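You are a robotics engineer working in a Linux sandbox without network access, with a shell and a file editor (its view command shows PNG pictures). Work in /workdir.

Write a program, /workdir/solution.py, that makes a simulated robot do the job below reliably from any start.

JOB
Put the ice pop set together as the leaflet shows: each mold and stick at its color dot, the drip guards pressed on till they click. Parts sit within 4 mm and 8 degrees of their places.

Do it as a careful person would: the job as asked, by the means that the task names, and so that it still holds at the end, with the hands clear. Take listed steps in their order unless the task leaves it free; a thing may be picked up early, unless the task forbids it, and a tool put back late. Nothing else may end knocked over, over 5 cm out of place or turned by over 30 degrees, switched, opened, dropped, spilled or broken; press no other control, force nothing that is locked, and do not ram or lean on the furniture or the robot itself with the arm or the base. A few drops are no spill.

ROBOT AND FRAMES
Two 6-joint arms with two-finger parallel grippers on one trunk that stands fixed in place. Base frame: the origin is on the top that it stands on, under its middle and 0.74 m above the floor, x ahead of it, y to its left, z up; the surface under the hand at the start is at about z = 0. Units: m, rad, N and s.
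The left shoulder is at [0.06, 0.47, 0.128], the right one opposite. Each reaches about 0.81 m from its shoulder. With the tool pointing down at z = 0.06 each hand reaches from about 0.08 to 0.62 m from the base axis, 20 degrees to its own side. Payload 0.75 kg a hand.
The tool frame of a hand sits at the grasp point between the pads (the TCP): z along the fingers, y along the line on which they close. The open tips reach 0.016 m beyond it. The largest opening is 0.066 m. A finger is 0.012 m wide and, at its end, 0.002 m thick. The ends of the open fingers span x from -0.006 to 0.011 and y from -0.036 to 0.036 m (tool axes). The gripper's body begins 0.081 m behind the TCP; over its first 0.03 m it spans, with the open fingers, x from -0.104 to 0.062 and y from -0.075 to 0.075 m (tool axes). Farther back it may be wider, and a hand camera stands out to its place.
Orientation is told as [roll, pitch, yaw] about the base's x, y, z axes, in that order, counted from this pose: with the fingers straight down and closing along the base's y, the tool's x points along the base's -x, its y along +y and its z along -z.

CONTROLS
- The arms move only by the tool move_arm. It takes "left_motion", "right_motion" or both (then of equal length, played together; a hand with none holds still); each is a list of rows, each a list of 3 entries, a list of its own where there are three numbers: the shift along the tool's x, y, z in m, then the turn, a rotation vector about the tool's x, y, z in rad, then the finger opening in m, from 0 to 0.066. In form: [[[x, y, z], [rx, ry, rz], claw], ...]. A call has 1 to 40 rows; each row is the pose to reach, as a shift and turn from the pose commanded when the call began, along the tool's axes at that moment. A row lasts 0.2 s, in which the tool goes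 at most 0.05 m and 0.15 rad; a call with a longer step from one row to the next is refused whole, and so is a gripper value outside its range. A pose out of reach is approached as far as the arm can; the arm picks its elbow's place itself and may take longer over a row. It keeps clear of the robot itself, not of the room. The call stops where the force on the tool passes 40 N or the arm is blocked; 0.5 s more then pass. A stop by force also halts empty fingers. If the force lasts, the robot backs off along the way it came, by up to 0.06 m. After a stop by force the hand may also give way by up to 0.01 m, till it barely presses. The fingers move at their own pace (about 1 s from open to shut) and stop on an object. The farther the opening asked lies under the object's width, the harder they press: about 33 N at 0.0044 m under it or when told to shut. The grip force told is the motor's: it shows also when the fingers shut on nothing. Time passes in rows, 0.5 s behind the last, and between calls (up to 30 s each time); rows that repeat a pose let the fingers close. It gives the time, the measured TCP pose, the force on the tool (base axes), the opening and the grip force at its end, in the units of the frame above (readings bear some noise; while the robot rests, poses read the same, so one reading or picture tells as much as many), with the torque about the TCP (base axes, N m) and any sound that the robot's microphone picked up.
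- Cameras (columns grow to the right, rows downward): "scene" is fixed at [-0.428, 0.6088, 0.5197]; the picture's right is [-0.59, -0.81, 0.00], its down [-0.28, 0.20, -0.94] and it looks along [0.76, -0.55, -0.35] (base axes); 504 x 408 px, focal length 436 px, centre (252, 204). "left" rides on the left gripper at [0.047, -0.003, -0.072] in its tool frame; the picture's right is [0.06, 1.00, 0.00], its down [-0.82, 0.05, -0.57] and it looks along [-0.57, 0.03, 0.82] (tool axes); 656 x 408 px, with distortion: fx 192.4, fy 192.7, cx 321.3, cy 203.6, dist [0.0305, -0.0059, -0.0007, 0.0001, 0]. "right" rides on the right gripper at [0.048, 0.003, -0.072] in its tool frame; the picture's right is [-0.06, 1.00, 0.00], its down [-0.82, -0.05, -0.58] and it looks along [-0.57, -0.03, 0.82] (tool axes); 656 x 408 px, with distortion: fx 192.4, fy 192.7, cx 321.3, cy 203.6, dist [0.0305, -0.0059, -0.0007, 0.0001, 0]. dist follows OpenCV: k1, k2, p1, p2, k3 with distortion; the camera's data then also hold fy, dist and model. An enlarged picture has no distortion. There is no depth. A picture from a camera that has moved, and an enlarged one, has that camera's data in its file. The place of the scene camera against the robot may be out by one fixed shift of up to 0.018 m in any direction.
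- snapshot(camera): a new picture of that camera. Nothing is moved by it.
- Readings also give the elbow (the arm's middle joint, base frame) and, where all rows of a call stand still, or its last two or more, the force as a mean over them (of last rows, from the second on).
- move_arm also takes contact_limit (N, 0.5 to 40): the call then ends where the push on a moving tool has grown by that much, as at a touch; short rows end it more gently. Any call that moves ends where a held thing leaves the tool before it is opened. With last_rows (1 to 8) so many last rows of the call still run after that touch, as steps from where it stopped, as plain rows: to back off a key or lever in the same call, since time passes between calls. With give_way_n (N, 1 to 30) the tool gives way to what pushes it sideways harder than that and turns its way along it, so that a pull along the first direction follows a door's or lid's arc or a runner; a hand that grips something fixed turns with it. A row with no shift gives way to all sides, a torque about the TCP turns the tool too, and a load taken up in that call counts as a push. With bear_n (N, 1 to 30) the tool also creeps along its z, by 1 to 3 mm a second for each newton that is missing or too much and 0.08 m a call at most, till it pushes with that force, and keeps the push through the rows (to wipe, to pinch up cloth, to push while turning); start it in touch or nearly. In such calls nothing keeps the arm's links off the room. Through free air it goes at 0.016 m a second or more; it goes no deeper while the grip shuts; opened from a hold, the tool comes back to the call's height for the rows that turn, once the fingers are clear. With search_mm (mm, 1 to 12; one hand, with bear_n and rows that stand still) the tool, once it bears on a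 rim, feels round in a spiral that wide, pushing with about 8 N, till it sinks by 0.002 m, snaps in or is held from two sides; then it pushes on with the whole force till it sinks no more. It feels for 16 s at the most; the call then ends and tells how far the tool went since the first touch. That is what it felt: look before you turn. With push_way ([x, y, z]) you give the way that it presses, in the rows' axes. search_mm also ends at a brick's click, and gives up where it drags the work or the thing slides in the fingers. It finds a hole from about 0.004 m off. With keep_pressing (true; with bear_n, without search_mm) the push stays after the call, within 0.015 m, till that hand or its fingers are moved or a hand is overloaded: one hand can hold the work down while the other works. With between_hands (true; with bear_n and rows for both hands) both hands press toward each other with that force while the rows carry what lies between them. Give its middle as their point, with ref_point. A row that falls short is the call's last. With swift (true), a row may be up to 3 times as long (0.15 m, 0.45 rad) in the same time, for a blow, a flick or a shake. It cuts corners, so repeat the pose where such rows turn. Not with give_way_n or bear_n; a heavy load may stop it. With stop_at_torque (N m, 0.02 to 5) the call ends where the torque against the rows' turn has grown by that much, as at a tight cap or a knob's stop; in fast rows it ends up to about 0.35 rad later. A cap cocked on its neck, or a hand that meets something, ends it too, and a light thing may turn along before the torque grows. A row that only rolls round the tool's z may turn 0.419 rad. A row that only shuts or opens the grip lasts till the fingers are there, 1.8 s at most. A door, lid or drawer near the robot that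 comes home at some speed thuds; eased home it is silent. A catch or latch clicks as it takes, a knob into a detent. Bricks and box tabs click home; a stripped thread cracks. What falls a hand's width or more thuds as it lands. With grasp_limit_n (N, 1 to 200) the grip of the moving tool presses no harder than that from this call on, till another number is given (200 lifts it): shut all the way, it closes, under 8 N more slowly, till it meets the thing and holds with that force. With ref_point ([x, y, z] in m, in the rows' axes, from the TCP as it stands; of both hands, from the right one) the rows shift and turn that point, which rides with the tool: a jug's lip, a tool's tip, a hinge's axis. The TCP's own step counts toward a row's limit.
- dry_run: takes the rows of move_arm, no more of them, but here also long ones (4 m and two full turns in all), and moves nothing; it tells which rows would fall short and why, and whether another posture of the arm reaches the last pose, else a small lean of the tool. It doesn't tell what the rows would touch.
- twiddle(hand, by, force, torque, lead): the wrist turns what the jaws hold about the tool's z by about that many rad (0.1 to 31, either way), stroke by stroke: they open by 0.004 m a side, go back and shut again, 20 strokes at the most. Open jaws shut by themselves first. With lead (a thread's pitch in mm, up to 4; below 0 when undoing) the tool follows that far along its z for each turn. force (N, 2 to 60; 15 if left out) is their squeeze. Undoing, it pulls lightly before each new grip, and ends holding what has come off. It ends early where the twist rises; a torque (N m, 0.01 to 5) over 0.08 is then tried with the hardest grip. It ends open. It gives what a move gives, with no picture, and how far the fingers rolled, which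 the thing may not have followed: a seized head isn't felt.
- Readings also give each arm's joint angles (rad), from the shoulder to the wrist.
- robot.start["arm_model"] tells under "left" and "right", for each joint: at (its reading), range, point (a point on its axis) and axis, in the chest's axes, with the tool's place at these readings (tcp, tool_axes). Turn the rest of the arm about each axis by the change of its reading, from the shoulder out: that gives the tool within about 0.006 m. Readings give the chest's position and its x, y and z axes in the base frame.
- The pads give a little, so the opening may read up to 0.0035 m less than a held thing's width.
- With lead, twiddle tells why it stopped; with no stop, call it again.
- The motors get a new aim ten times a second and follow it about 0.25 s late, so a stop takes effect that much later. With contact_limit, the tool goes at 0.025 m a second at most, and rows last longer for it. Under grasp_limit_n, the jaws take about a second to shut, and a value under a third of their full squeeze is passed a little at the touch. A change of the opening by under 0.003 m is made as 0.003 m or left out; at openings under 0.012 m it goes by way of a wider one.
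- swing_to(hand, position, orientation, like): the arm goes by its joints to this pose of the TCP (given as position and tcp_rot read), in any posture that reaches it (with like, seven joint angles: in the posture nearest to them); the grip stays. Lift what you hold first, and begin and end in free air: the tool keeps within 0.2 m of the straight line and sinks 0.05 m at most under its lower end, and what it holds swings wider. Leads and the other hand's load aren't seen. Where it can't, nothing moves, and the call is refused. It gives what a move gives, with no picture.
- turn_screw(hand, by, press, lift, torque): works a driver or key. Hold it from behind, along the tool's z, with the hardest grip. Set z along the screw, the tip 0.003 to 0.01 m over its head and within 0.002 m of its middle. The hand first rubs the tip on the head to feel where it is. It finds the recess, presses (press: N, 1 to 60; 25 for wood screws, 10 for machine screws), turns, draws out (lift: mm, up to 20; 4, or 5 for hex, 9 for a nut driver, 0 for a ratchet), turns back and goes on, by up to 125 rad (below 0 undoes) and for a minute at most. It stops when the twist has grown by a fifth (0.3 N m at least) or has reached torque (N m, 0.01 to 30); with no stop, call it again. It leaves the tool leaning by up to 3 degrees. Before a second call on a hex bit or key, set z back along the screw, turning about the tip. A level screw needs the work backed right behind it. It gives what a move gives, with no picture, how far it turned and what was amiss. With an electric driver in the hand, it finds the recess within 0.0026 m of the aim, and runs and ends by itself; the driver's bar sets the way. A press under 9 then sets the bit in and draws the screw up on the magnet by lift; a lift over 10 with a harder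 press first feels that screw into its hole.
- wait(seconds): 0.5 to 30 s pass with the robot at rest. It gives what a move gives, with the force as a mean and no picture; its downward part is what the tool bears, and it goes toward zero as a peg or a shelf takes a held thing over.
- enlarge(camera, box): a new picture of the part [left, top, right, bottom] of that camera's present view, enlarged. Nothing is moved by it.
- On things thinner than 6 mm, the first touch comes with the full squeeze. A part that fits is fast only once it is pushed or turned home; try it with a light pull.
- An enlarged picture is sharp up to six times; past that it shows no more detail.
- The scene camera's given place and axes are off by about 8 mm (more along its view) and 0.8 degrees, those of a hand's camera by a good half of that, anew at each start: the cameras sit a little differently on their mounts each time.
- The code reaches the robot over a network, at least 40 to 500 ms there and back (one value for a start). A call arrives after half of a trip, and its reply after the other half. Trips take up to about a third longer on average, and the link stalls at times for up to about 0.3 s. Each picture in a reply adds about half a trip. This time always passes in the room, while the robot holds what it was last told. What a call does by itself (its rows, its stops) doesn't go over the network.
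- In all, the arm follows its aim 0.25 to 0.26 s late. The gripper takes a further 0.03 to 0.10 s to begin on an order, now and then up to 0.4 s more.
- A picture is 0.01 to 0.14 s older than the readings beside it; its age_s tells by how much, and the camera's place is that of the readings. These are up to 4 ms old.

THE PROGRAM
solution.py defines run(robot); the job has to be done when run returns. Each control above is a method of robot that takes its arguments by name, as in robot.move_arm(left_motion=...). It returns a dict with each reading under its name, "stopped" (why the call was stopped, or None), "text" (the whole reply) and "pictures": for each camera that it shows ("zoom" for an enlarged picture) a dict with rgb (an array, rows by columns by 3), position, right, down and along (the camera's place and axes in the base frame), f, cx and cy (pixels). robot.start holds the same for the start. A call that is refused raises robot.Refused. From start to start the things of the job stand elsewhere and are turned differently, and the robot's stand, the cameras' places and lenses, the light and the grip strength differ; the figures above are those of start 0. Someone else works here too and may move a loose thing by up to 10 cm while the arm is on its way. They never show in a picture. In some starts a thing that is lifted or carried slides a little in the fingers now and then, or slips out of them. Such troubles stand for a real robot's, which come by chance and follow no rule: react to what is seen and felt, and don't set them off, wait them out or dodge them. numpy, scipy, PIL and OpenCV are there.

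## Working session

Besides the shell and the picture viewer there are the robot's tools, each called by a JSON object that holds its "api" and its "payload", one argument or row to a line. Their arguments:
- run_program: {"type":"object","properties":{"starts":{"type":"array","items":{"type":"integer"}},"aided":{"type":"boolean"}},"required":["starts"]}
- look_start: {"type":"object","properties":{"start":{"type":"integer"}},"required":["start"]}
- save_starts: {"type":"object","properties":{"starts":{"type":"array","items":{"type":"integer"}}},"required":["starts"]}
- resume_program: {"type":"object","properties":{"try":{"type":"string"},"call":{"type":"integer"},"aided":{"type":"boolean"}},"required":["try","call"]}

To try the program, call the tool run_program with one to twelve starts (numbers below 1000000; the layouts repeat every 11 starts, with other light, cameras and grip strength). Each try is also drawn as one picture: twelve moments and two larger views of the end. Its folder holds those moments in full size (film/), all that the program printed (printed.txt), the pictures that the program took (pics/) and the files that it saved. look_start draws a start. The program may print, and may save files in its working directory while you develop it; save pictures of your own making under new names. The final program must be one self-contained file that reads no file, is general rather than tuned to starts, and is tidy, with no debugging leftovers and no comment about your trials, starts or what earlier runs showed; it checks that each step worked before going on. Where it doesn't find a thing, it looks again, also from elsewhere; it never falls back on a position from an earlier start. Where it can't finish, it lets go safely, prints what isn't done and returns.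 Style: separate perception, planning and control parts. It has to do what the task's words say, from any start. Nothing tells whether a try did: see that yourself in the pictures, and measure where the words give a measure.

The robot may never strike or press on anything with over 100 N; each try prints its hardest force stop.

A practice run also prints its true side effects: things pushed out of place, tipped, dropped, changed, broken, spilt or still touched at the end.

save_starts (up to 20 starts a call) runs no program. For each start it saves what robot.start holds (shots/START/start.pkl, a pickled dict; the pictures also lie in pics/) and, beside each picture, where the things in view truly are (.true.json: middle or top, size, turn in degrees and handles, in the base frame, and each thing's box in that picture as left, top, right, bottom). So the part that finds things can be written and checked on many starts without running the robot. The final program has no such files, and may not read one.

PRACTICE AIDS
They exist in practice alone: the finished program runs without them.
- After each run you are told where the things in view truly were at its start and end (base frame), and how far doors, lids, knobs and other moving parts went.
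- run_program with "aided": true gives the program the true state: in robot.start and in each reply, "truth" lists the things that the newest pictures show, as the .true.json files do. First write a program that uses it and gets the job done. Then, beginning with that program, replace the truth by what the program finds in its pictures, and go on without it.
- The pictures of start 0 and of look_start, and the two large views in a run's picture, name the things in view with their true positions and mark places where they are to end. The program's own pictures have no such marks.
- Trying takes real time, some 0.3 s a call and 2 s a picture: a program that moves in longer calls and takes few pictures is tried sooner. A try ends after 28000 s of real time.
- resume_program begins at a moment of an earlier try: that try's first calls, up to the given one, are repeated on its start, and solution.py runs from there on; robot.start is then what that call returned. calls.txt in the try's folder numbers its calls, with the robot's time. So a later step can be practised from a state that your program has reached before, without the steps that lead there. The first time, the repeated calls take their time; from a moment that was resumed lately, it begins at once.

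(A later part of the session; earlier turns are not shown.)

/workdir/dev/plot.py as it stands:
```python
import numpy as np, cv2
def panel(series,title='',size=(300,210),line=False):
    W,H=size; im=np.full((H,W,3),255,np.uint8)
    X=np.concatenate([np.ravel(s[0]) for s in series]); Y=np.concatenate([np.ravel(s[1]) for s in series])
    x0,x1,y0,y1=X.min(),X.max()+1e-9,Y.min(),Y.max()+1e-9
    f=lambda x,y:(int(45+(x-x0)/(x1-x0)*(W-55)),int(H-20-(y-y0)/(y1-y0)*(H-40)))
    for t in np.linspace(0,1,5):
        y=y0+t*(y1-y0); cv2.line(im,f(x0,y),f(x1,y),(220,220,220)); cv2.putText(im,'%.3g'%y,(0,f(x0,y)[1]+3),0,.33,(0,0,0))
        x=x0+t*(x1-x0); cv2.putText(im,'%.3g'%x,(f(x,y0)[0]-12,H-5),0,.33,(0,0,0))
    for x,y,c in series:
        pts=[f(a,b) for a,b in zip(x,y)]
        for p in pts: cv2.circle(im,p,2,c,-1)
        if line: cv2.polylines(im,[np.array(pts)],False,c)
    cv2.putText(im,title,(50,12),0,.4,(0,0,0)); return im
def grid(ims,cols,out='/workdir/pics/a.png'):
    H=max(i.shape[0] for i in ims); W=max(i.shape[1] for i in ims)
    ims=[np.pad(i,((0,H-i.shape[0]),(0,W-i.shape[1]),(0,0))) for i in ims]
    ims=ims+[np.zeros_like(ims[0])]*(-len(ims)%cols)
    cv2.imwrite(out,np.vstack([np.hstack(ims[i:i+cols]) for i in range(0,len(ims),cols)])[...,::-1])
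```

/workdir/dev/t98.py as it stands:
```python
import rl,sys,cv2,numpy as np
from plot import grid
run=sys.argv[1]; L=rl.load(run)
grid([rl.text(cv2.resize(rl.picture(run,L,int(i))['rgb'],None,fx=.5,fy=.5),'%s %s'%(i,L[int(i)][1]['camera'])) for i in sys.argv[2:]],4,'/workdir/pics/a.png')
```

View /workdir/pics/a.png

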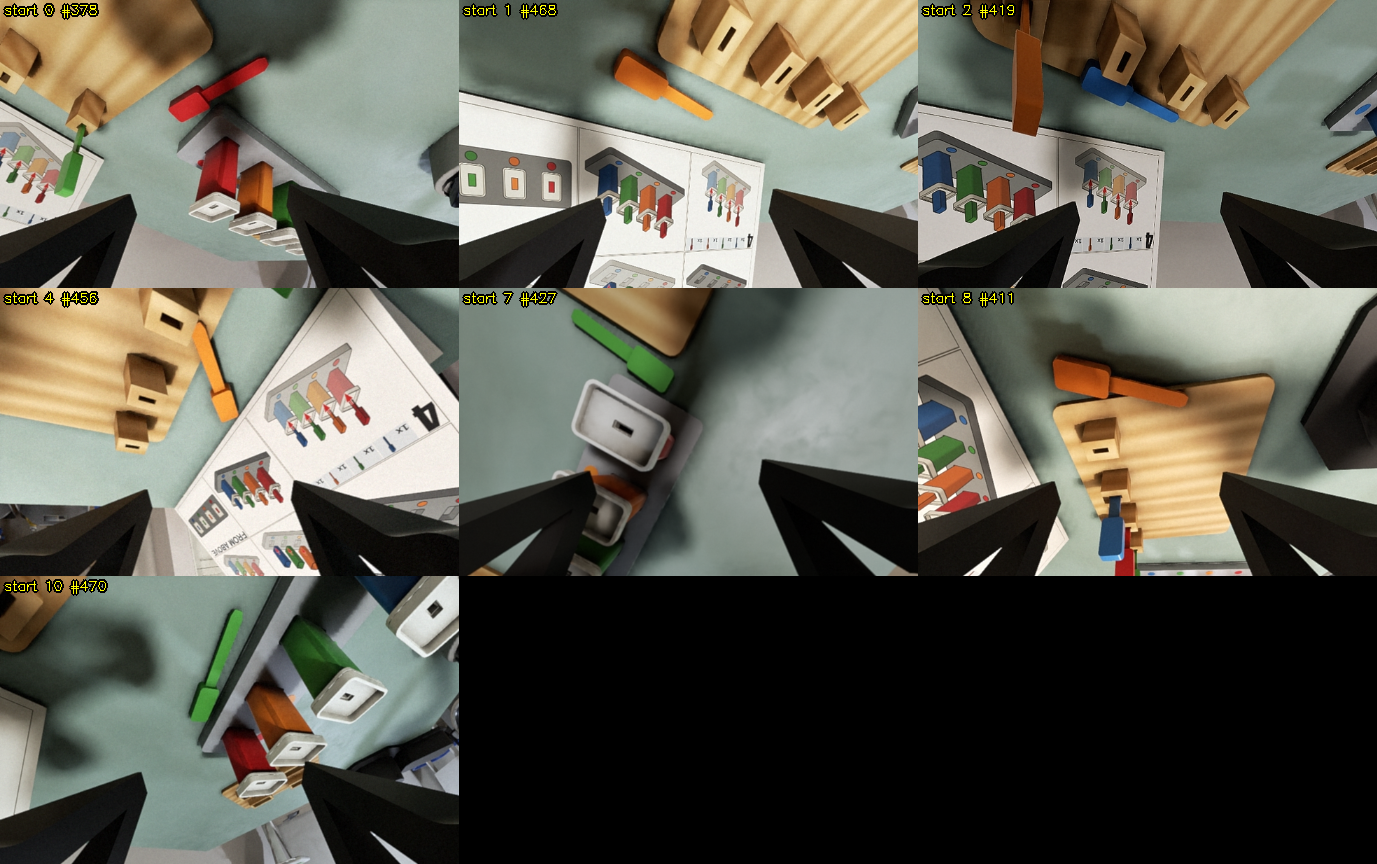

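```bash
cd /workdir/dev; cat tr.sh; ./tr.sh 029_start4 95 175 | cut -c1-170 | head -80; cat t90.py
```

```text
#!/bin/bash
# tr.sh RUN from to [grep -v pattern]
awk -v a=$2 -v b=$3 '{ if ($2 ~ /^#/) c=substr($2,2)+0; if (c>=a && c<=b) print }' ../runs/$1/trace.txt | grep -Ev "${4:-XXXX}" | cut -c1-140
 276 #97   refit red mold q0.82 f0.95 a0.70 c1.00 n127 d 0.9 0.2 0.2 deg -0.3 -0.7 -2.8 
 292 #105   in hand q0.91 f0.99 a0.69 c0.99 n147 d -0.2 0.2 -0.2 deg 0.1 -0.6 1.7 
 292 #105   refit stand q0.78 f0.88 a0.12 c1.00 n19 d 0.8 0.6 0.2 deg -0.0 0.1 0.0 
 303 #112   in hand q0.93 f0.99 a0.71 c1.00 n161 d -0.2 -0.1 -0.1 deg -0.2 -0.0 0.3 
 303 #112   refit stand q0.80 f0.90 a0.17 c1.00 n71 d -0.4 0.3 -0.6 deg -0.1 0.0 0.2 
Trouble: the part does not go in.
 310 #117   in hand q0.91 f0.99 a0.68 c1.00 n151 d 0.0 0.1 0.1 deg 0.2 -0.1 -0.0 
 310 #117   refit stand q0.93 f0.84 a0.06 c1.00 n39 d 0.5 -0.6 0.1 deg -0.0 0.0 -0.2 
 317 #122   in hand q0.94 f0.99 a0.70 c0.99 n162 d -0.1 -0.1 -0.0 deg -0.1 0.0 0.0 
 317 #122   refit stand q0.86 f0.90 a0.17 c1.00 n66 d -1.2 0.3 -0.5 deg 0.0 -0.2 0.2 
Trouble: the part does not go in.
 324 #127   in hand q0.92 f0.99 a0.69 c1.00 n144 d 0.0 0.1 0.1 deg 0.1 -0.1 -0.2 
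 324 #127   refit stand q0.90 f0.88 a0.12 c1.00 n41 d 1.7 -0.0 0.1 deg -0.0 0.1 -0.2 
 335 #134   in hand q0.92 f0.99 a0.71 c0.99 n151 d -0.1 -0.1 -0.1 deg -0.1 0.1 -0.0 
 335 #134   refit stand q0.86 f0.90 a0.17 c1.00 n68 d -0.4 0.2 -0.5 deg 0.1 -0.2 0.0 
Trouble: the part does not go in.
 343 #139   in hand q0.91 f0.99 a0.69 c1.00 n151 d 0.1 0.1 0.1 deg 0.1 -0.1 -0.0 
 343 #139   refit stand q0.85 f0.88 a0.12 c1.00 n19 d 2.3 -0.5 0.3 deg -0.0 0.1 -0.4 
 353 #146   in hand q0.93 f0.99 a0.71 c1.00 n157 d -0.1 -0.1 -0.0 deg -0.1 0.0 0.1 
 353 #146   refit stand q0.85 f0.90 a0.17 c1.00 n82 d -0.2 0.6 -0.5 deg 0.2 -0.2 0.4 
 363 #153   in hand q0.93 f0.99 a0.71 c1.00 n160 d -0.0 -0.0 -0.0 deg -0.1 -0.0 -0.1 
 363 #153   refit stand q0.82 f0.90 a0.17 c1.00 n77 d -0.0 -0.2 -0.5 deg 0.2 -0.3 -0.0 
Trouble: the part does not go in.
 371 #158   in hand q0.93 f0.96 a0.69 c0.99 n154 d 0.1 0.1 -0.2 deg 0.1 -0.0 -0.0 
 382 #165   in hand q0.93 f0.97 a0.70 c0.99 n171 d -0.1 0.0 0.0 deg 0.1 0.0 -0.3 
 384 #167   in hand q0.94 f0.97 a0.68 c1.00 n176 d -0.0 -0.0 0.0 deg -0.1 -0.0 0.1 
 388 #170   refit red mold q0.91 f0.99 a0.74 c1.00 n142 d -0.7 -0.1 0.1 deg -0.1 0.1 0.0 
 388 #170 plan orange mold slot 1 right w50 grasp-tilt 30 cost 2.4  
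 400 #173   refit orange mold q0.80 f0.91 a0.68 c1.00 n122 d 0.3 -0.3 -0.9 deg -0.0 0.5 -0.2 
"""t90.py RUN from to : per call tool pose (calibrated), force, and the held part's foot relative to base"""
import sys,rl,sol as S,numpy as np
from sol import *
def tp(t):
    return t
def show(R,a,b):
    last=None; grasp=None; base=None
    for c in range(a,b+1):
        name,k,r=R.L[c]
        ns=R.at(c)
        hs=[n for n in ns if n['kind']=='hand']
        if hs:
            n=hs[-1]; v=n['views'][0]; cal=S.Calibration(v['side'],R.mount[v['side']],S.Palette(),v['errors']); side=v['side']
            grasp=invert(n['pose'])@cal.tool(v['joints']); shape=R.part(n['part']).shape
            rf=[x for x in ns if x['kind']=='refit']
            if rf: base=rf[-1]
            p=n['pose']
            tr=min([t for t in r['truth'] if n['part'][0] in t['name']],key=lambda t:length(np.array(t['centre'])-p[:3,3]))
            s='#%d LOOK q%.2f est c %s tilt %.1f | truth %s tilt %d yaw %d'%(c,n['q'],np.round(p[:3,3]*1e3,1),np.degrees(np.arccos(p[2,2])),np.round(np.array(tr['centre'])*1e3),tr['tilt'],tr['yaw'])
            if rf:
                bp=base['pose']; tb=min([t for t in r['truth'] if base['part'][0] in t['name']],key=lambda t:length(np.array(t['centre'])-bp[:3,3]))
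                s+=' | est-true part %s base %s'%(np.round((p[:3,3]-tr['centre'])*1e3,1),np.round((bp[:3,3]-tb['centre'])*1e3,1))
                s+=' grasp y.x %.2f lean %.0f'%(abs(grasp[0,1]),np.degrees(np.arccos(-grasp[2,2])))
            print(s)
        elif isinstance(r,dict) and 'left_position' in r and grasp is not None:
            j=rl.joints_of(r,side); T=cal.tool(j); P=T@invert(grasp)
            foot=P@shift(z=-shape.half[2])
            rel=foot[:3,3]
            if base is not None:
                L=invert(base['pose'])@foot; rel=L[:3,3].copy()
                if base['part'][0]=='stand': rel[:2]-=min([(x,SLOT_Y) for x in SLOT_X],key=lambda s:abs(s[0]-rel[0]))
                rel[2]-=R.part(base['part']).shape.half[2]
                rv=np.degrees(Rotation.from_matrix(L[:3,:3]).as_euler('xyz')); rv[2]=(rv[2]+90)%180-90
            else: rv=np.zeros(3)
            rows=len(k.get(side+'_motion',[]))
            print('#%d %s rows %d foot %s ang %s F %s open %.1f'%(c,name[:4],rows,np.round(rel*1e3,1),np.round(rv,1),np.round(r[side+'_wrist_force'],0),r[side+'_opening']*1e3))
if __name__=='__main__':
    np.set_printoptions(suppress=True,linewidth=200)
    show(rl.Run(sys.argv[1]),int(sys.argv[2]),int(sys.argv[3]))
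```

```bash
cd /workdir/dev; ./tr.sh 029_start11 400 530 | cut -c1-170 | head -90
```

```text
1167 #404   press right True force [ 5.2  7.4 20.8] 
1170 #405 plan drip guard slot 1 right w36 grasp-tilt 180 cost 7.4 via 40 -200 9 (24.2s)
1197 #407   refit drip guard q0.69 f0.99 a0.77 c1.00 n91 d 0.2 -0.5 1.5 deg -0.5 -1.1 0.4 
1214 #415   in hand q0.68 f0.98 a0.74 c1.00 n120 d -0.1 -0.1 0.8 deg -0.8 0.0 -0.3 
1228 #422   in hand q0.74 f0.95 a0.72 c1.00 n130 d -0.0 -0.2 -1.3 deg -0.0 -0.5 0.2 
1232 #424   in hand q0.73 f0.94 a0.72 c1.00 n128 d 0.0 -0.3 -1.3 deg 0.8 -0.6 0.1 
Trouble: the drip guard does not sit right.
1238 #428   in hand q0.69 f0.98 a0.74 c1.00 n122 d -0.0 -0.1 0.4 deg -0.0 0.4 0.0 
1251 #435   in hand q0.72 f0.97 a0.74 c1.00 n127 d 0.0 0.1 -0.7 deg -0.1 -0.3 -0.0 
Trouble: the right arm stopped: stopped in row 5 (right hand): the force on the tool passed its limit at 47 N (the readings are from after t
1265 #441   in hand q0.77 f0.77 a0.56 c1.00 n136 d 0.1 -0.2 0.5 deg 0.2 0.3 -0.0 
1278 #448   in hand q0.80 f0.70 a0.50 c1.00 n141 d 0.1 0.1 -0.0 deg -0.1 0.2 0.3 
1282 #450   in hand q0.82 f0.78 a0.56 c1.00 n144 d -0.0 -0.0 -0.1 deg -0.6 -0.0 0.1 
Trouble: the drip guard does not sit right.
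1288 #454   in hand q0.77 f0.80 a0.57 c1.00 n135 d -0.0 -0.1 0.2 deg 0.1 -0.1 -0.2 
1302 #461   in hand q0.81 f0.78 a0.57 c1.00 n142 d 0.0 0.1 -0.0 deg 0.3 0.3 0.3 
1305 #463   in hand q0.80 f0.71 a0.51 c1.00 n141 d -0.0 -0.0 -0.0 deg -0.2 0.1 -0.0 
Trouble: the drip guard does not sit right.
1312 #467   in hand q0.70 f0.85 a0.54 c1.00 n122 d -0.1 -0.0 -0.5 deg 0.1 -0.1 -0.4 
1326 #474   in hand q0.73 f0.82 a0.62 c1.00 n128 d 0.0 0.1 0.1 deg -0.3 0.0 0.4 
1329 #476   in hand q0.75 f0.78 a0.58 c1.00 n131 d -0.0 0.0 -0.0 deg 0.1 0.1 0.1 
Trouble: the drip guard does not sit right.
1336 #480   in hand q0.71 f0.87 a0.49 c1.00 n124 d 0.1 -0.1 0.0 deg 0.3 0.3 -0.4 
1346 #485   in hand q0.71 f0.92 a0.71 c1.00 n125 d -0.0 0.1 -0.1 deg -0.2 -0.6 0.2 
1350 #487   in hand q0.72 f0.94 a0.71 c1.00 n127 d -0.0 -0.0 -0.0 deg 0.0 0.1 0.1 
Trouble: the drip guard does not sit right.
1357 #491   in hand q0.75 f0.86 a0.43 c1.00 n132 d 0.0 -0.0 0.1 deg 0.3 0.2 -0.1 
1371 #498   in hand q0.74 f0.85 a0.63 c1.00 n130 d 0.0 0.1 -0.1 deg 0.4 0.3 0.2 
1374 #500   in hand q0.73 f0.88 a0.65 c1.00 n128 d -0.1 0.0 -0.1 deg 0.1 0.4 -0.1 
Trouble: the drip guard does not sit right.
1397 #510 identify drip guard at 344 -15 9: 343 -18 9 tilt 1 q0.71 f0.95 a0.83 c0.98 n299 views 2 (3.5s)
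1397 #510 plan drip guard slot 1 right w36 grasp-tilt 0 cost 1.1  
1410 #512   refit drip guard q0.75 f0.95 a0.74 c1.00 n154 d 0.7 0.2 -0.3 deg -0.6 0.9 -0.1 
1430 #520   in hand q0.86 f0.89 a0.68 c1.00 n231 d 0.1 -0.7 -0.9 deg 0.3 -0.6 -0.4 
1430 #520   refit stand q0.94 f0.90 a0.46 c1.00 n189 d 0.2 0.1 -0.3 deg -0.0 -0.1 0.1 
1430 #520   refit orange mold q0.88 f0.52 a0.14 c1.00 n73 d 0.4 -0.1 -0.2 deg 0.0 0.0 -0.5 
1440 #525   in hand q0.87 f0.98 a0.48 c1.00 n235 d -0.0 0.1 0.1 deg 0.3 -0.4 0.1 
1440 #525   refit stand q0.94 f0.93 a0.56 c1.00 n274 d -0.2 0.3 -0.3 deg -0.0 -0.0 0.0 
1440 #525   refit orange mold q0.80 f0.52 a0.10 c1.00 n15 d -1.0 0.8 -0.0 deg -0.0 0.0 -0.3 
1446 #528   in hand q0.86 f0.97 a0.61 c1.00 n232 d 0.0 0.0 0.0 deg 0.1 -0.1 -0.0 
```

```bash
cd /workdir/dev; python t90.py 029_start11 405 456 2>&1 | cut -c1-200; python t98.py 029_start11 407 415 422 424 435 441 450 487
```

```text
#415 LOOK q0.68 est c [  24.9 -225.    43.8] tilt 179.2 | truth [  27. -222.   36.] tilt 0 yaw -30
#416 move rows 9 foot [  39.6 -200.5   32. ] ang [0. 0. 0.] F [-0. -7.  1.] open 34.7
#417 move rows 5 foot [  39.6 -199.1   27.7] ang [0. 0. 0.] F [-0. -8.  1.] open 34.7
#418 move rows 5 foot [  39.3 -199.8   25.4] ang [0. 0. 0.] F [ 1.  1. 16.] open 34.7
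#419 move rows 5 foot [  39.3 -199.6   25.4] ang [0. 0. 0.] F [-1. -1. 21.] open 34.7
#420 move rows 5 foot [  39.2 -199.4   24.7] ang [0. 0. 0.] F [-1.  0. 24.] open 34.7
#421 move rows 5 foot [  39.2 -199.2   24.4] ang [0. 0. 0.] F [-2. -3. 25.] open 34.7
#422 LOOK q0.74 est c [  39.2 -199.3   16.7] tilt 179.5 | truth [  41. -196.    9.] tilt 0 yaw -30
#423 move rows 6 foot [  39.4 -198.5   24.2] ang [0. 0. 0.] F [ 0. -6. 31.] open 35.0
#424 LOOK q0.73 est c [  39.3 -198.6   16.5] tilt 179.8 | truth [  41. -196.    9.] tilt 0 yaw -30
#425 move rows 6 foot [  39.6 -199.6   30.4] ang [0. 0. 0.] F [-0.  1. -8.] open 34.7
#426 move rows 1 foot [  39.5 -199.3   30.9] ang [0. 0. 0.] F [-1.  1. -8.] open 34.7
#427 move rows 8 foot [  24.4 -226.    52.2] ang [0. 0. 0.] F [-0. -4. -2.] open 34.7
#428 LOOK q0.69 est c [  24.4 -226.1   42.8] tilt 179.5 | truth [  26. -223.   36.] tilt 0 yaw -30
#429 move rows 9 foot [  40.  -198.9   32.1] ang [0. 0. 0.] F [ 0. -8.  1.] open 34.7
#430 move rows 5 foot [  40.3 -200.6   27.6] ang [0. 0. 0.] F [0. 2. 5.] open 34.7
#431 move rows 5 foot [  40.2 -200.4   25.8] ang [0. 0. 0.] F [-0.  0.  5.] open 34.7
#432 move rows 5 foot [  40.3 -199.5   25.2] ang [0. 0. 0.] F [ 0. -3. 19.] open 34.7
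#433 move rows 5 foot [  40.3 -199.3   25.1] ang [0. 0. 0.] F [ 0. -5. 26.] open 34.7
#434 move rows 5 foot [  40.2 -199.    25.1] ang [0. 0. 0.] F [ 1. -6. 28.] open 34.7
#435 LOOK q0.72 est c [  40.2 -198.8   16.8] tilt 179.5 | truth [  42. -196.    9.] tilt 0 yaw -30
#436 move rows 6 foot [  40.3 -198.3   25.5] ang [0. 0. 0.] F [-0. -1.  6.] open 34.7
#437 swin rows 0 foot [  40.3 -198.1   25.6] ang [0. 0. 0.] F [-0. -1.  2.] open 34.7
#438 move rows 6 foot [  41.  -198.4   30.9] ang [0. 0. 0.] F [-0.  2. -7.] open 34.7
#439 move rows 1 foot [  40.9 -198.1   31.2] ang [0. 0. 0.] F [-1.  1. -7.] open 34.7
#440 move rows 24 foot [344.8 -55.1  51.9] ang [0. 0. 0.] F [-3. -6. -2.] open 34.7
#441 LOOK q0.77 est c [344.8 -54.9  42.4] tilt 179.6 | truth [346. -51.  36.] tilt 1 yaw -150
#442 move rows 9 foot [360.  -80.   32.9] ang [0. 0. 0.] F [10. 14. -2.] open 34.7
#443 move rows 5 foot [359.8 -80.2  27.8] ang [0. 0. 0.] F [-2. -3.  2.] open 34.7
#444 move rows 5 foot [360.  -80.   24.6] ang [0. 0. 0.] F [-1. -1.  5.] open 34.7
#445 move rows 5 foot [360.8 -78.9  24.8] ang [0. 0. 0.] F [ 7. 10. -1.] open 34.7
#446 move rows 5 foot [360.8 -78.9  24.6] ang [0. 0. 0.] F [ 0.  3. 10.] open 34.7
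#447 move rows 5 foot [360.9 -78.8  24.4] ang [0. 0. 0.] F [ 3.  5. 13.] open 34.7
#448 LOOK q0.80 est c [361.  -78.8  15.5] tilt 179.3 | truth [362. -75.   9.] tilt 1 yaw -150
#449 move rows 6 foot [360.9 -78.9  24.3] ang [0. 0. 0.] F [ 0.  0. 15.] open 34.7
#450 LOOK q0.82 est c [361.  -78.8  15.5] tilt 179.3 | truth [362. -75.   9.] tilt 1 yaw -150
#451 move rows 6 foot [360.2 -80.2  28.5] ang [0. 0. 0.] F [ 1. -0. -6.] open 34.7
#452 move rows 1 foot [360.4 -79.9  28.9] ang [0. 0. 0.] F [ 0.  0. -6.] open 34.7
#453 move rows 8 foot [343.7 -56.3  49.1] ang [0. 0. 0.] F [-5. -6. -3.] open 34.7
#454 LOOK q0.77 est c [343.5 -56.3  39.9] tilt 179.6 | truth [344. -53.  34.] tilt 0 yaw -150
#455 move rows 9 foot [358.4 -80.2  30.5] ang [0. 0. 0.] F [ 9. 12. -3.] open 34.7
#456 move rows 5 foot [359.3 -80.4  27.5] ang [0. 0. 0.] F [-1.  1.  4.] open 34.7
```

View /workdir/pics/a.png

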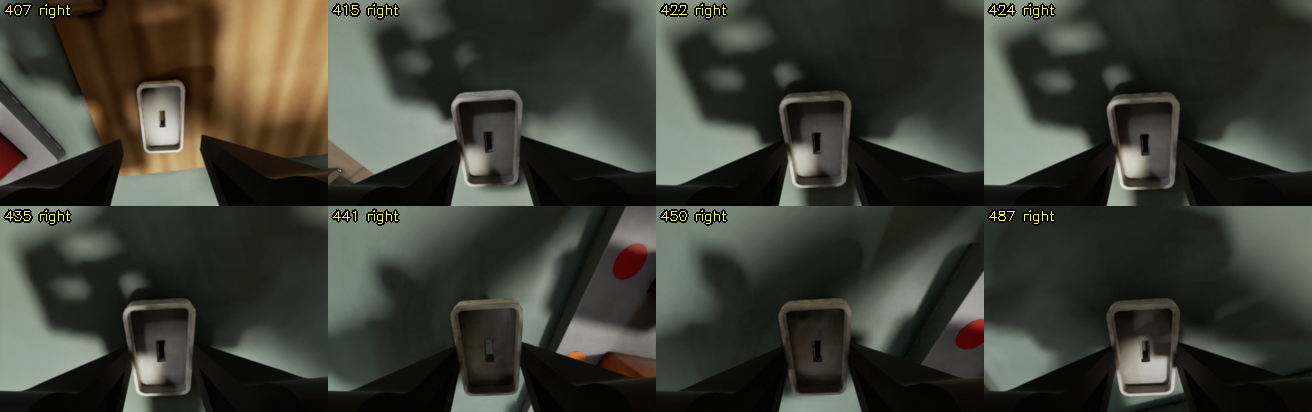

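```bash
cd /workdir/dev; grep -n "identify drip" ../runs/029_start11/trace.txt | cut -c1-170; grep -h "identify drip" ../runs/02[679]_start*/trace.txt | grep -E "tilt 1[5-8][0-9]" | cut -c1-150; cat ../src/d_perception.py | sed -n 150,501p
```

```text
56: 279 #89 identify drip guard at 260 -237 17: 260 -242 18 tilt 3 q0.72 f0.97 a0.85 c0.98 n308 views 2 (13.4s)
57: 288 #91 identify drip guard at 244 -325 17: 243 -321 18 tilt 3 q0.65 f0.96 a0.84 c0.96 n258 views 2 (17.8s)
58: 297 #93 identify drip guard at 244 -325 17: 243 -322 18 tilt 0 q0.69 f0.98 a0.89 c0.96 n416 views 3 (15.5s)
59: 297 #93 identify drip guard at 281 -395 21: 283 -395 18 tilt 1 q0.82 f1.00 a0.87 c0.97 n317 views 2 (14.7s)
60: 319 #97 identify drip guard at 486 -221 17: 464 -217 23 tilt 71 q0.37 f0.98 a0.74 c0.43 n147 views 2 (5.0s)
61: 332 #101 identify drip guard at 477 -406 25: 470 -421 14 tilt 19 q0.30 f0.99 a0.48 c0.46 n124 views 2 (3.7s)
62: 343 #103 identify drip guard at 472 -385 25: 468 -400 16 tilt 19 q0.30 f0.95 a0.54 c0.42 n124 views 2 (3.8s)
105: 626 #226 identify drip guard at 161 109 13: 168 103 18 tilt 28 q0.21 f0.43 a0.37 c0.58 n65 views 2 (3.7s)
106: 638 #230 identify drip guard at 160 279 13: 161 265 14 tilt 21 q0.06 f0.37 a0.28 c0.88 n19 views 2 (2.7s)
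107: 638 #230 identify drip guard at 155 256 9: 153 269 14 tilt 10 q0.06 f0.39 a0.33 c0.91 n19 views 2 (4.7s)
108: 664 #237 identify drip guard at -118 -295 16: -125 -306 19 tilt 157 q0.27 f0.97 a0.58 c0.49 n76 views 2 (3.7s)
109: 681 #241 identify drip guard at -103 -585 29: -125 -590 19 tilt 157 q0.29 f0.99 a0.49 c0.46 n67 views 2 (8.2s)
110: 701 #246 identify drip guard at -98 100 29: -101 77 25 tilt 105 q0.35 f1.00 a0.49 c0.36 n85 views 2 (3.9s)
111: 710 #248 identify drip guard at -98 -25 29: -101 -16 24 tilt 106 q0.38 f1.00 a0.52 c0.44 n88 views 2 (3.6s)
112: 728 #253 identify drip guard at -110 -64 13: -108 -80 12 tilt 2 q0.29 f1.00 a0.51 c0.39 n107 views 2 (4.9s)
113: 744 #256 identify drip guard at -98 35 29: -111 24 11 tilt 3 q0.26 f1.00 a0.51 c0.34 n97 views 2 (3.6s)
114: 759 #259 identify drip guard at -125 -275 20: -113 -287 20 tilt 151 q0.24 f0.99 a0.53 c0.39 n60 views 2 (4.5s)
115: 817 #277 identify drip guard at 442 -384 29: 474 -352 26 tilt 54 q0.38 f0.98 a0.55 c0.37 n151 views 2 
116: 835 #283 identify drip guard at 443 -210 29: 465 -206 32 tilt 59 q0.45 f0.91 a0.66 c0.57 n177 views 2 (3.5s)
117: 858 #291 identify drip guard at -98 -15 29: -99 -18 26 tilt 105 q0.34 f1.00 a0.60 c0.42 n92 views 2 (4.9s)
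118: 877 #297 identify drip guard at 198 -485 16: 199 -484 13 tilt 34 q0.81 f1.00 a0.74 c0.98 n306 views 2 (6.1s)
124: 937 #315 identify drip guard at 254 -286 17: 258 -299 27 tilt 179 q0.73 f0.94 a0.82 c0.98 n207 views 2 (11.4s)
196:1397 #510 identify drip guard at 344 -15 9: 343 -18 9 tilt 1 q0.71 f0.95 a0.83 c0.98 n299 views 2 (3.5s)
 263 #91 identify drip guard at 210 -410 20: 210 -408 19 tilt 153 q0.67 f0.93 a0.85 c0.99 n239 views 3 (18.6s)
 277 #98 identify drip guard at 475 -570 20: 471 -542 17 tilt 150 q0.47 f0.99 a0.64 c0.58 n119 views 2 (9.4s)
 664 #237 identify drip guard at -118 -295 16: -125 -306 19 tilt 157 q0.27 f0.97 a0.58 c0.49 n76 views 2 (3.7s)
 681 #241 identify drip guard at -103 -585 29: -125 -590 19 tilt 157 q0.29 f0.99 a0.49 c0.46 n67 views 2 (8.2s)
 759 #259 identify drip guard at -125 -275 20: -113 -287 20 tilt 151 q0.24 f0.99 a0.53 c0.39 n60 views 2 (4.5s)
 937 #315 identify drip guard at 254 -286 17: 258 -299 27 tilt 179 q0.73 f0.94 a0.82 c0.98 n207 views 2 (11.4s)
 912 #391 identify drip guard at 285 -61 9: 285 -59 10 tilt 180 q0.74 f0.97 a0.84 c0.99 n201 views 2 (6.7s)
 692 #277 identify drip guard at 192 -309 25: 186 -314 12 tilt 176 q0.25 f0.36 a0.31 c0.89 n65 views 2 (2.9s)


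def measure_edges(view, shape, colour, pose, frame, reach, hiders):
    to_camera = invert(view.camera) @ pose
    indices, outline = shape.edges_seen(invert(to_camera)[:3, 3])
    points = place_points(pose, shape.points[indices])
    shown = view.locate(points)[2] & ((points[:, Z] > 2 * STICK_HOLDER_HALF[Z] + 0.004) | (not in_holder(shape, pose)))
    shown[shown] = ~hidden(view.camera[:3, 3], points[shown], hiders)
    if shown.sum() < 4:
        return None
    indices, outline, points = indices[shown], outline[shown], points[shown]
    seen = place_points(to_camera, shape.points[indices])
    pixels, scale = view.pixels(seen), view.focal / seen[:, Z]
    along = (view.pixels(seen + 1e-4 * shape.directions[indices] @ to_camera[:3, :3].T) - pixels) / 1e-4
    normals = unit(along)[:, ::-1] * (1, -1)
    outward = view.pixels(seen + 1e-4 * (shape.first + shape.second)[indices] @ to_camera[:3, :3].T) - pixels
    normals[(normals * outward).sum(1) < 0] *= -1
    offsets = np.linspace(-1, 1, 41) * np.maximum(reach * scale, 4.0)[:, None]
    half_step = np.maximum(0.8, 0.5 * (offsets[:, 1:2] - offsets[:, :1]))
    outer, inner = view.profiles(pixels, normals, offsets + half_step), view.profiles(pixels, normals, offsets - half_step)
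    change, fitting = np.log((outer + 20) / (inner + 20)), np.ones_like(offsets)
    if colour in TINTS:
        inside, outside = [view.calibration.palette.purity(side[outline], colour) for side in (inner, outer)]
        fitting[outline] = np.clip(0.5 + 8 * (inside - outside), 0.15, 1)
    light = change.mean(-1)
    strength = np.hypot(light, 1.5 * length(change - light[..., None]))
    push = np.column_stack([normals, -(normals * seen[:, :2]).sum(1) / seen[:, Z]]) * scale[:, None]
    push = push @ (invert(view.camera) @ frame)[:3, :3]
    motion = np.hstack([push, np.cross(place_points(invert(frame), points), push), normals * scale[:, None]])
    weights = shape.lengths[indices] * length(along) / scale / (2.5 * MM)
    weights *= 1 + view.row_stress * normals[:, Y] ** 2
    return Edges(motion, offsets, strength, fitting, weights * np.where(outline | (shape.kinds[indices] == MARK), 1, 0.3), scale)


def edge_peaks(edges):
    """Places and merits (0 to 1) of the strength's peaks across each edge."""
    before, at, after = edges.strength[:, :-2], edges.strength[:, 1:-1], edges.strength[:, 2:]
    step = edges.offsets[:, 1:2] - edges.offsets[:, :1]
    places = edges.offsets[:, 1:-1] + step * np.clip(0.5 * (before - after) / np.minimum(before - 2 * at + after, -1e-6), -1, 1)
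    merits = np.clip((at - 0.025) / 0.1, 0, 1) * (at / (at.max(1, keepdims=True) + 1e-6)) ** 0.3
    return places, merits * edges.fitting[:, 1:-1] * ((at > before) & (at >= after))


def search_twist(edges, spread, random):
    """Samples its way to the twist that lays the most edges on peaks; for starts too rough to refine."""
    merits = np.pad(edge_peaks(edges)[1], ((0, 0), (1, 1)))
    motion = edges.motion[:, :6] / (edges.offsets[:, 1:2] - edges.offsets[:, :1])
    mean, covariance, rows = np.zeros(6), np.diag(np.square(spread)), np.arange(len(motion))
    for width in (5, 3.5, 2.5, 1.8, 1.3, 1):
        nearness = np.exp(-0.5 * ((np.arange(41)[:, None] - np.arange(41)) / width) ** 2)
        reward = np.pad((merits[:, :, None] * nearness).max(1), ((0, 0), (1, 1)), constant_values=0.1)
        samples = random.multivariate_normal(mean, covariance, 400, method="eigh")
        columns = np.clip(samples @ motion.T + 21.5, 0, 42).astype(int)
        scores = reward[rows, columns] @ edges.weights / edges.weights.sum() - 0.004 * np.square(samples / spread).sum(1)
        best = samples[np.argsort(-scores)[:30]]
        mean, covariance = best.mean(0), 1.3 * np.cov(best.T) + 0.1 * covariance
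    return mean


def fit_edges(shape, colour, pose, views, spread, frame, reach, hiders):
    """Lays a shape on the edges in the views. It may shift and turn by about `spread` along the axes of `frame`.

    Several views need not agree exactly: each may also shift a little in its own plane.
    """
    frame = shift(*pose[:3, 3]) if frame is None else frame
    spread = np.r_[spread, np.full(2 * len(views), VIEW_PLAY if len(views) > 1 else 1e-6)]
    start, state, random = invert(frame) @ pose, np.zeros(len(spread)), np.random.default_rng(0)
    reaches = [reach * 0.5 ** step for step in range(6) if reach * 0.5 ** step > 2 * MM] + [2 * MM, 1 * MM]
    for stage, reach in enumerate(reaches):
        moved, found = frame @ from_twist(state[:6]), []
        for index, (view, play) in enumerate(zip(views, state[6:].reshape(-1, 2))):
            edges = measure_edges(view, shape, colour, shift(*view.camera[:3, :2] @ play) @ moved @ start,
                                  make_pose(frame[:3, :3], moved[:3, 3]), reach, hiders)
            if edges is not None:
                edges.motion = np.hstack([edges.motion[:, :6], np.kron(np.eye(len(views))[index], edges.motion[:, 6:])])
                found.append(vars(edges).values())
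        if not found:
            return Fit(pose, UNDECIDED)
        edges, before = Edges(*map(np.concatenate, zip(*found))), state
        if stage == 0 and reach > 3 * MM:
            state = np.r_[search_twist(edges, spread[:6], random), state[6:]]
        places, merits = edge_peaks(edges)
        finest = np.hypot(0.45, 0.15 * MM * edges.scale)
        for share in (0.2, 0.14, 0.1, 0.1, 0, 0, 0) if stage == len(reaches) - 1 else (0.2, 0.15, 0.1, 0.1):
            width = np.maximum(share * reach * edges.scale, finest)
            misses = places - (edges.motion @ (state - before))[:, None]
            likely = merits * np.exp(-0.5 * (misses / width[:, None]) ** 2)
            trust = edges.weights / (likely.sum(1) + 0.1) / width ** 2
            information = 0.25 * (edges.motion.T * trust * likely.sum(1)) @ edges.motion
            pull = 0.25 * edges.motion.T @ (trust * (likely * misses).sum(1)) - state / spread ** 2
            state = state + np.linalg.solve(information + np.diag(spread ** -2.0), pull)
    hits = np.minimum(3 * merits, 1) * np.exp(-0.5 * (misses / (1.5 * finest[:, None])) ** 4)
    support = hits.max(1) @ edges.weights
    return Fit(frame @ from_twist(state[:6]) @ start, (support + 6 * UNDECIDED) / (edges.weights.sum() + 6), support,
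               information[:6, :6])


def labels_at(view, labels, points):
    row, column, shown = view.locate(points)
    return labels[row, column] * shown


def covered_by(view, pose, pieces):
    """The pixels that convex pieces in this pose cover."""
    covered = np.zeros_like(view.labels)
    for corners in pieces:
        seen = place_points(invert(view.camera) @ pose, corners)
        if seen[:, Z].min() > 0.01:
            outline = cv2.convexHull(view.pixels(seen).round().astype(np.int32))
            cv2.fillConvexPoly(covered, outline, 1)
            cv2.polylines(covered, [outline], True, 1, 3)
    return covered > 0


def unexplained(view, known, colour=None):
    """The view's labels without what the known parts cover; the given colour stays where they have another."""
    labels = view.labels.copy()
    for part in known:
        labels[covered_by(view, part.pose, part.shape.pieces) & ((labels != colour) | (part.colour == colour))] = UNSEEN
        if part.shape is STAND:
            labels[covered_by(view, part.pose, DOTS)] = UNSEEN
    return labels


class Finder:
    """Looks for a part of one shape and colour: first where the colour agrees in all views, then by its edges."""

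    def __init__(self, shape, colour, views, known=()):
        self.shape, self.colour, self.views, self.known = shape, colour, views, known
        self.labels = [unexplained(view, known, colour) for view in views]
        self.around = rounded_outline(shape.half[X] + 0.012, shape.half[Y] + 0.012, 0.012, 0, 2)
        self.weights = np.array([0, 0.1, 0.7, 1, 1, 1] + [0.5] * 4, np.float32)
        self.weights[colour] = 1
        self.patches = []

    def share(self, points, doubt=0.3, hope=0.0):
        """The share of each row of points that has the colour, over all views and a fraction of one that is assumed."""
        count = np.full(points.shape[:-2], points.shape[-2])
        hits, total = hope * count, (hope + doubt) * count
        for view, labels in zip(self.views, self.labels):
            found = labels_at(view, labels, points)
            hits, total = hits + (found == self.colour).sum(-1), total + self.weights[found].sum(-1)
        return hits / total

    def agreement(self, poses, count=None):
        """How well the colour fills the part in these poses and ends round it."""
        halo = 0.7 if self.colour == WHITE else 0.2
        return self.share(place_points(poses, self.shape.filling[:count])) - halo * self.share(place_points(poses, self.around))

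    def sample_patches(self, spot):
        """Samples, in each view, the rays of the patch of the colour that lies most nearly on a spot."""
        steps = np.linspace(-1, 1, 81) * (length(self.shape.half) + 0.012)
        plane = np.stack(np.meshgrid(steps, steps, [0.0]), -1)[:, :, 0]
        off_centre, random, self.patches = length(plane) / steps[-1], np.random.default_rng(0), []
        for view, labels in zip(self.views, self.labels):
            eye = view.camera[:3, 3]
            points = spot + plane @ Rotation.align_vectors([spot - eye], [[0, 0, 1]])[0].as_matrix().T
            coloured = (labels_at(view, labels, points) == self.colour) & (off_centre < 1)
            patches, count = ndimage.label(coloured)
            if count:
                sizes = np.bincount(patches.ravel(), np.exp(-4 * off_centre.ravel() ** 2))[1:]
                chosen = points[np.isin(patches, 1 + np.flatnonzero(sizes > 0.3 * sizes.max()))]
                self.patches.append((eye, random.permutation(chosen)[:300] - eye))

    def coverage(self, poses, count=None):
        """The share of the patches that the part covers in these poses."""
        back = invert(poses.reshape(-1, 4, 4))
        met = [self.shape.met_by(place_points(back, eye[None])[:, 0], rays[:count] @ np.swapaxes(back[:, :3, :3], 1, 2))
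               for eye, rays in self.patches]
        return (np.hstack(met).mean(1) if met else np.ones(len(back))).reshape(poses.shape[:-2])

    def clashes(self, poses):
        """Whether the part, in these poses, takes up room that a known part has."""
        points = place_points(poses, self.shape.filling[:16])
        inside = np.zeros(points.shape[:-1], bool)
        for part in self.known:
            near = length(poses[..., :3, 3] - part.pose[:3, 3]) < length(part.shape.half)
            if self.shape is not STICK or part.shape is STICK or not part.fixed:
                for block in part.blocks():
                    inside[near] |= block.distance(points[near].reshape(-1, 3)).reshape(-1, 16) < 0
        return inside.mean(-1) > 0.55

    def guesses(self, supports, count, yaw_step):
        """Poses at rest on these points that agree with the colour, the best first."""
        random, poses = np.random.default_rng(0), []
        for axis, angle in RESTS[self.shape]:
            rest = self.shape.resting(turn(axis, angle * DEG))
            middle = place_points(rest, self.shape.filling).mean(0)
            centres = supports + (0, 0, middle[Z])
            centres = random.permutation(centres[self.share(centres[:, None]) > 0.4])[:count * 8 // len(RESTS[self.shape])]
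            yaws = np.arange(0, 360 if angle % 180 or self.shape is STAND else 180, yaw_step) * DEG
            poses.append((shift(*centres.T)[:, None] @ turn(Z, yaws) @ shift(*-middle) @ rest).reshape(-1, 4, 4))
        poses = np.concatenate(poses)
        scores = self.agreement(poses, 16)
        scores[scores > 0.35] *= ~self.clashes(poses[scores > 0.35])
        order = np.argsort(-scores)
        return poses[order[scores[order] > 0.35]]

    def spots(self, supports):
        """The places where such a part may lie, the likeliest first."""
        centres, spots = self.guesses(supports, 200, 30)[:, :3, 3], []
        while len(centres):
            spots.append(centres[0])
            centres = centres[length(centres[:, :2] - centres[0, :2]) > 0.7 * length(self.shape.half[:2]) + 0.015]
        return spots

    def polish(self, pose):
        """Samples its way to the nearby pose that agrees best with the colour."""
        spread = np.array([0.005, 0.005, 0.003, 0.1, 0.1, 0.15]) * (1, 1, *[self.shape is not STAND] * 3, 1) + 1e-6
        random, mean, width, frame = np.random.default_rng(0), np.zeros(6), spread, shift(*pose[:3, 3])
        for _ in range(5):
            twists = random.normal(mean, width, (120, 6))
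            poses = frame @ from_twist(twists) @ invert(frame) @ pose
            sunk = np.maximum(-place_points(poses, self.shape.filling)[..., Z].min(1), 0)
            scores = self.agreement(poses) + self.coverage(poses) - 0.003 * np.square(twists / spread).sum(1) - 10 * sunk
            best = twists[np.argsort(-scores)[:15]]
            mean, width = best.mean(0), 0.8 * best.std(0) + 0.3 * width
        return frame @ from_twist(mean) @ invert(frame) @ pose

    def fit(self, pose, spread=(0.004, 0.004, 0.004, 0.1, 0.1, 0.1), frame=None, reach=5 * MM):
        """Lays the part on its edges near a pose."""
        fit = fit_edges(self.shape, self.colour, pose, self.views, spread, frame, reach, self.known)
        fit.filled, fit.agreement = self.share(place_points(fit.pose, self.shape.filling), 0.01, 0.03), self.agreement(fit.pose)
        fit.covered = float(self.coverage(fit.pose))
        return fit

    def best_fit(self, pose, spread, frame=None):
        """The better of a fit that stays near a pose and one that looks farther."""
        return max((self.fit(pose, spread, frame, reach) for reach in (2 * MM, 5 * MM)), key=lambda fit: fit.quality)

    def identify(self, supports, spot, hints=()):
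        """The best fit, in whatever way of lying, near a spot; the hints are poses worth trying."""
        self.sample_patches(spot)
        near = length(supports[:, :2] - spot[:2]) < 0.02 + 0.2 * length(self.shape.half)
        poses, fits = self.guesses(supports[near], 150, 15)[:6000], [Fit(shift(*spot)), *map(self.fit, hints)]
        poses = poses[np.argsort(-self.agreement(poses, 16) - self.coverage(poses, 30))]
        while len(poses) and len(fits) < (5 if self.shape is STAND else 20):
            fits.append(self.fit(self.polish(poses[0])))
            alike = np.einsum("ji,nji->ni", poses[0, :3, :3], poses[:, :3, :3])
            poses = poses[(alike[:, Z] < 0.93) | ((alike[:, X] if self.shape is STAND else np.abs(alike[:, X])) < 0.9)]
        random = np.random.default_rng(0)
        middle, heights = shift(*self.shape.pieces[0].mean(0)), np.unique(supports[near, Z].round(3))

        def merit(fit):
            afloat = np.abs(place_points(fit.pose, self.shape.corners)[:, Z].min() - heights).min(initial=1)
            flat = self.shape.settled(fit.pose) is not None
            return fit.score + 0.1 * np.log(fit.support + 1) + 0.06 * flat - np.clip(30 * afloat - 0.08, 0, 0.2)

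        for attempt in range(24 if len(fits) > 1 and self.shape is not STAND else 0):
            fits.sort(key=merit, reverse=True)
            over = middle @ turn(Y, np.pi * (attempt % 4 == 0)) @ invert(middle)
            fits.append(self.fit(fits[attempt % 3].pose @ over @ from_twist(random.normal(0, [0.002] * 3 + [0.12] * 3))))
        return max(fits, key=merit)


def sight_stand(view, guess):
    """The stand in a view whose camera may be some centimetres and degrees from where it is thought to be."""
    finder = Finder(STAND, WHITE, [view])
    fits = [finder.fit(guess @ turn(Z, flip), [0.008] * 3 + [0.04] * 3, view.camera, reach)
            for flip in (0, np.pi) for reach in (0.03, 0.015, 0.006)]
    best = max(fits, key=lambda fit: fit.quality).pose
    # The slots repeat, so that fit may be off by one or two of them.
    fits = [finder.fit(best @ shift(slots * SLOT_PITCH), [0.01] * 3 + [0.1] * 3, reach=(2 + abs(slots)) * MM) for slots in range(-2, 3)]
    return max(fits, key=lambda fit: fit.quality * fit.support)


def seek_stand(view, supports):
    """The stand anywhere on these points, in one view."""
    finder = Finder(STAND, WHITE, [view])
    fits = [sight_stand(view, finder.identify(supports, spot).pose) for spot in finder.spots(supports)[:2]]
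    return max(fits, key=lambda fit: fit.quality, default=Fit(None))


def refit(part, view, known):
    """A part that should be within some millimetres of its pose."""
    finder, flat = Finder(part.shape, part.colour, [view], known), part.shape.settled(part.pose)
    if part.fixed:
        return finder.best_fit(part.pose, (0.003, 0.003, 0.0005, 0.004, 0.004, 0.03))
    if flat is None or part.shape is STICK:
        return finder.best_fit(part.pose, (0.003, 0.003, 0.002, 0.04, 0.04, 0.05))
    return finder.best_fit(flat, (0.003, 0.003, 0.002, 1e-4, 1e-4, 0.05))


def follow_blade(view, stick, pads):
    """A held stick's pose, turned about its handle till it ends where its colour is seen to end; else None."""
    to_camera, flat = invert(view.camera), np.abs(pads[:3, Y] @ stick.pose[:3, :3]) < 0.7
    handle, blade = place_points(stick.pose, STICK.pieces[0] * flat), STICK.pieces[1] * flat
    rows = view.pixels(place_points(to_camera, handle))[:, Y]
    way = np.sign(view.pixels((to_camera @ stick.pose @ shift(z=-STICK.half[Z]))[:3, 3])[Y] - rows.mean())
    pivot = make_pose(pads[:3, :3], handle[np.argmax(way * rows)])
    poses = pivot @ turn(Y, np.arange(-45, 45, 0.15) * DEG) @ invert(pivot) @ stick.pose
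    tips = blade[np.argmax(way * view.pixels(place_points(to_camera @ poses, blade))[..., Y] - 1e4 * (blade[:, Z] > 0), 1)]
    line = view.pixels(place_points(to_camera @ poses, np.linspace(tips * (1, 1, 0) + (0, 0, 0.013), tips, 80, axis=1)))
    clear = (way * line[..., Y] > max(way * rows) + 3) & ((line > 0) & (line < np.array(view.free.shape[::-1]) - 1)).all(-1)
    column, row = np.moveaxis(np.where(clear[..., None], line.round(), 0).astype(int), -1, 0)
    coloured = view.calibration.palette.purity(cv2.GaussianBlur(view.rgb, (0, 0), 0.5)[row, column], stick.colour) > 0.25
    reaches = (np.where(coloured, 1, -2) * clear * length(np.gradient(line, axis=1))).sum(1)
    return poses[np.argmax(reaches)] if reaches.max() > 5 else None


def foot_shows(view, part, known):
    """Whether a view shows the lower end of a part."""
    eye, shape = view.camera[:3, 3], part.shape
    indices = shape.edges_seen(place_points(invert(part.pose), eye[None])[0])[0]
    foot = place_points(part.pose, shape.points[indices[shape.points[indices, Z] < 0.5 * MM - shape.half[Z]]])
    return bool((view.locate(foot)[2] & ~hidden(eye, foot, known)).any())


def lay_in_hand(finder, pose, pads, turned):
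    """Lays a held part on its edges. Unless it has turned, its lean between the pads changes only if its foot shows."""
    view, part = finder.views[0], Part(finder.shape, finder.colour, pose)
    foot = foot_shows(view, part, finder.known)
    lean = 0.08 if turned or part.shape is GUARD else 0.01 if foot and part.shape is MOLD else 1e-4
    fit = finder.best_fit(pose, (0.0015, 0.001, 0.0015, 0.015, lean, 0.015), pads)
    if part.shape is not STICK or not foot:
        return fit
    for _ in range(2):
        pose = follow_blade(view, replace(part, pose=fit.pose), pads)
        if pose is None:
            return Fit(fit.pose)
        tip = (pose @ shift(z=-STICK.half[Z]))[:3, 3]
        x, _, z = (tip - view.camera[:3, 3]) @ pads[:3, :3]
        along_ray = make_pose(pads[:3, :3], tip) @ turn(Y, np.arctan2(x, z))
        fit = finder.best_fit(pose, (0.0003, 0.0007, 0.001, 0.015, 0.02, 0.015), along_ray)
    return fit


def fit_in_hand(view, part, pads, known, lowered):
    """A held part. It can only have slid or turned between the pads, and is taken to have done no more than shows.

    Once it is lowered into its base, less of it shows, and a fair fit will do.
    """
    def merit(fit):
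        return fit.quality + 0.15 * np.log(fit.support + 1) + 0.1 * fit.filled + 0.7 * fit.covered

    finder = Finder(part.shape, part.colour, [view.between_fingers()], known)
    if part.colour != WHITE:
        finder.sample_patches(pads[:3, 3])
    best, steps = lay_in_hand(finder, part.pose, pads, False), np.arange(-18, 19, 2) * MM
    for turned in (False,) if part.shape is STICK else (False, True):
        if best.quality > 0.62 if lowered else best.quality > 0.9 and best.covered > 0.99:
            break
        moves = np.column_stack(combinations(steps, steps, np.arange(-96, 97, 6) * DEG if turned else [0.0]))
        poses = pads @ shift(moves[:, 0], 0, moves[:, 1]) @ turn(Y, moves[:, 2]) @ invert(pads) @ part.pose
        scores = finder.share(place_points(poses, part.shape.filling)) + finder.coverage(poses, 60)
        order, fits = np.argsort(5 * length(moves * (1, 1, 0.005)) - scores), []
        while len(order) and len(fits) < 10:
            fits.append(lay_in_hand(finder, poses[order[0]], pads, turned))
            order = order[length((moves[order] - moves[order[0]]) * (1, 1, 0.03)) > 0.0045]
        if max(map(merit, fits)) > merit(best) + 0.08 + 0.06 * turned:
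            best = max(fits, key=merit)
    return best
```

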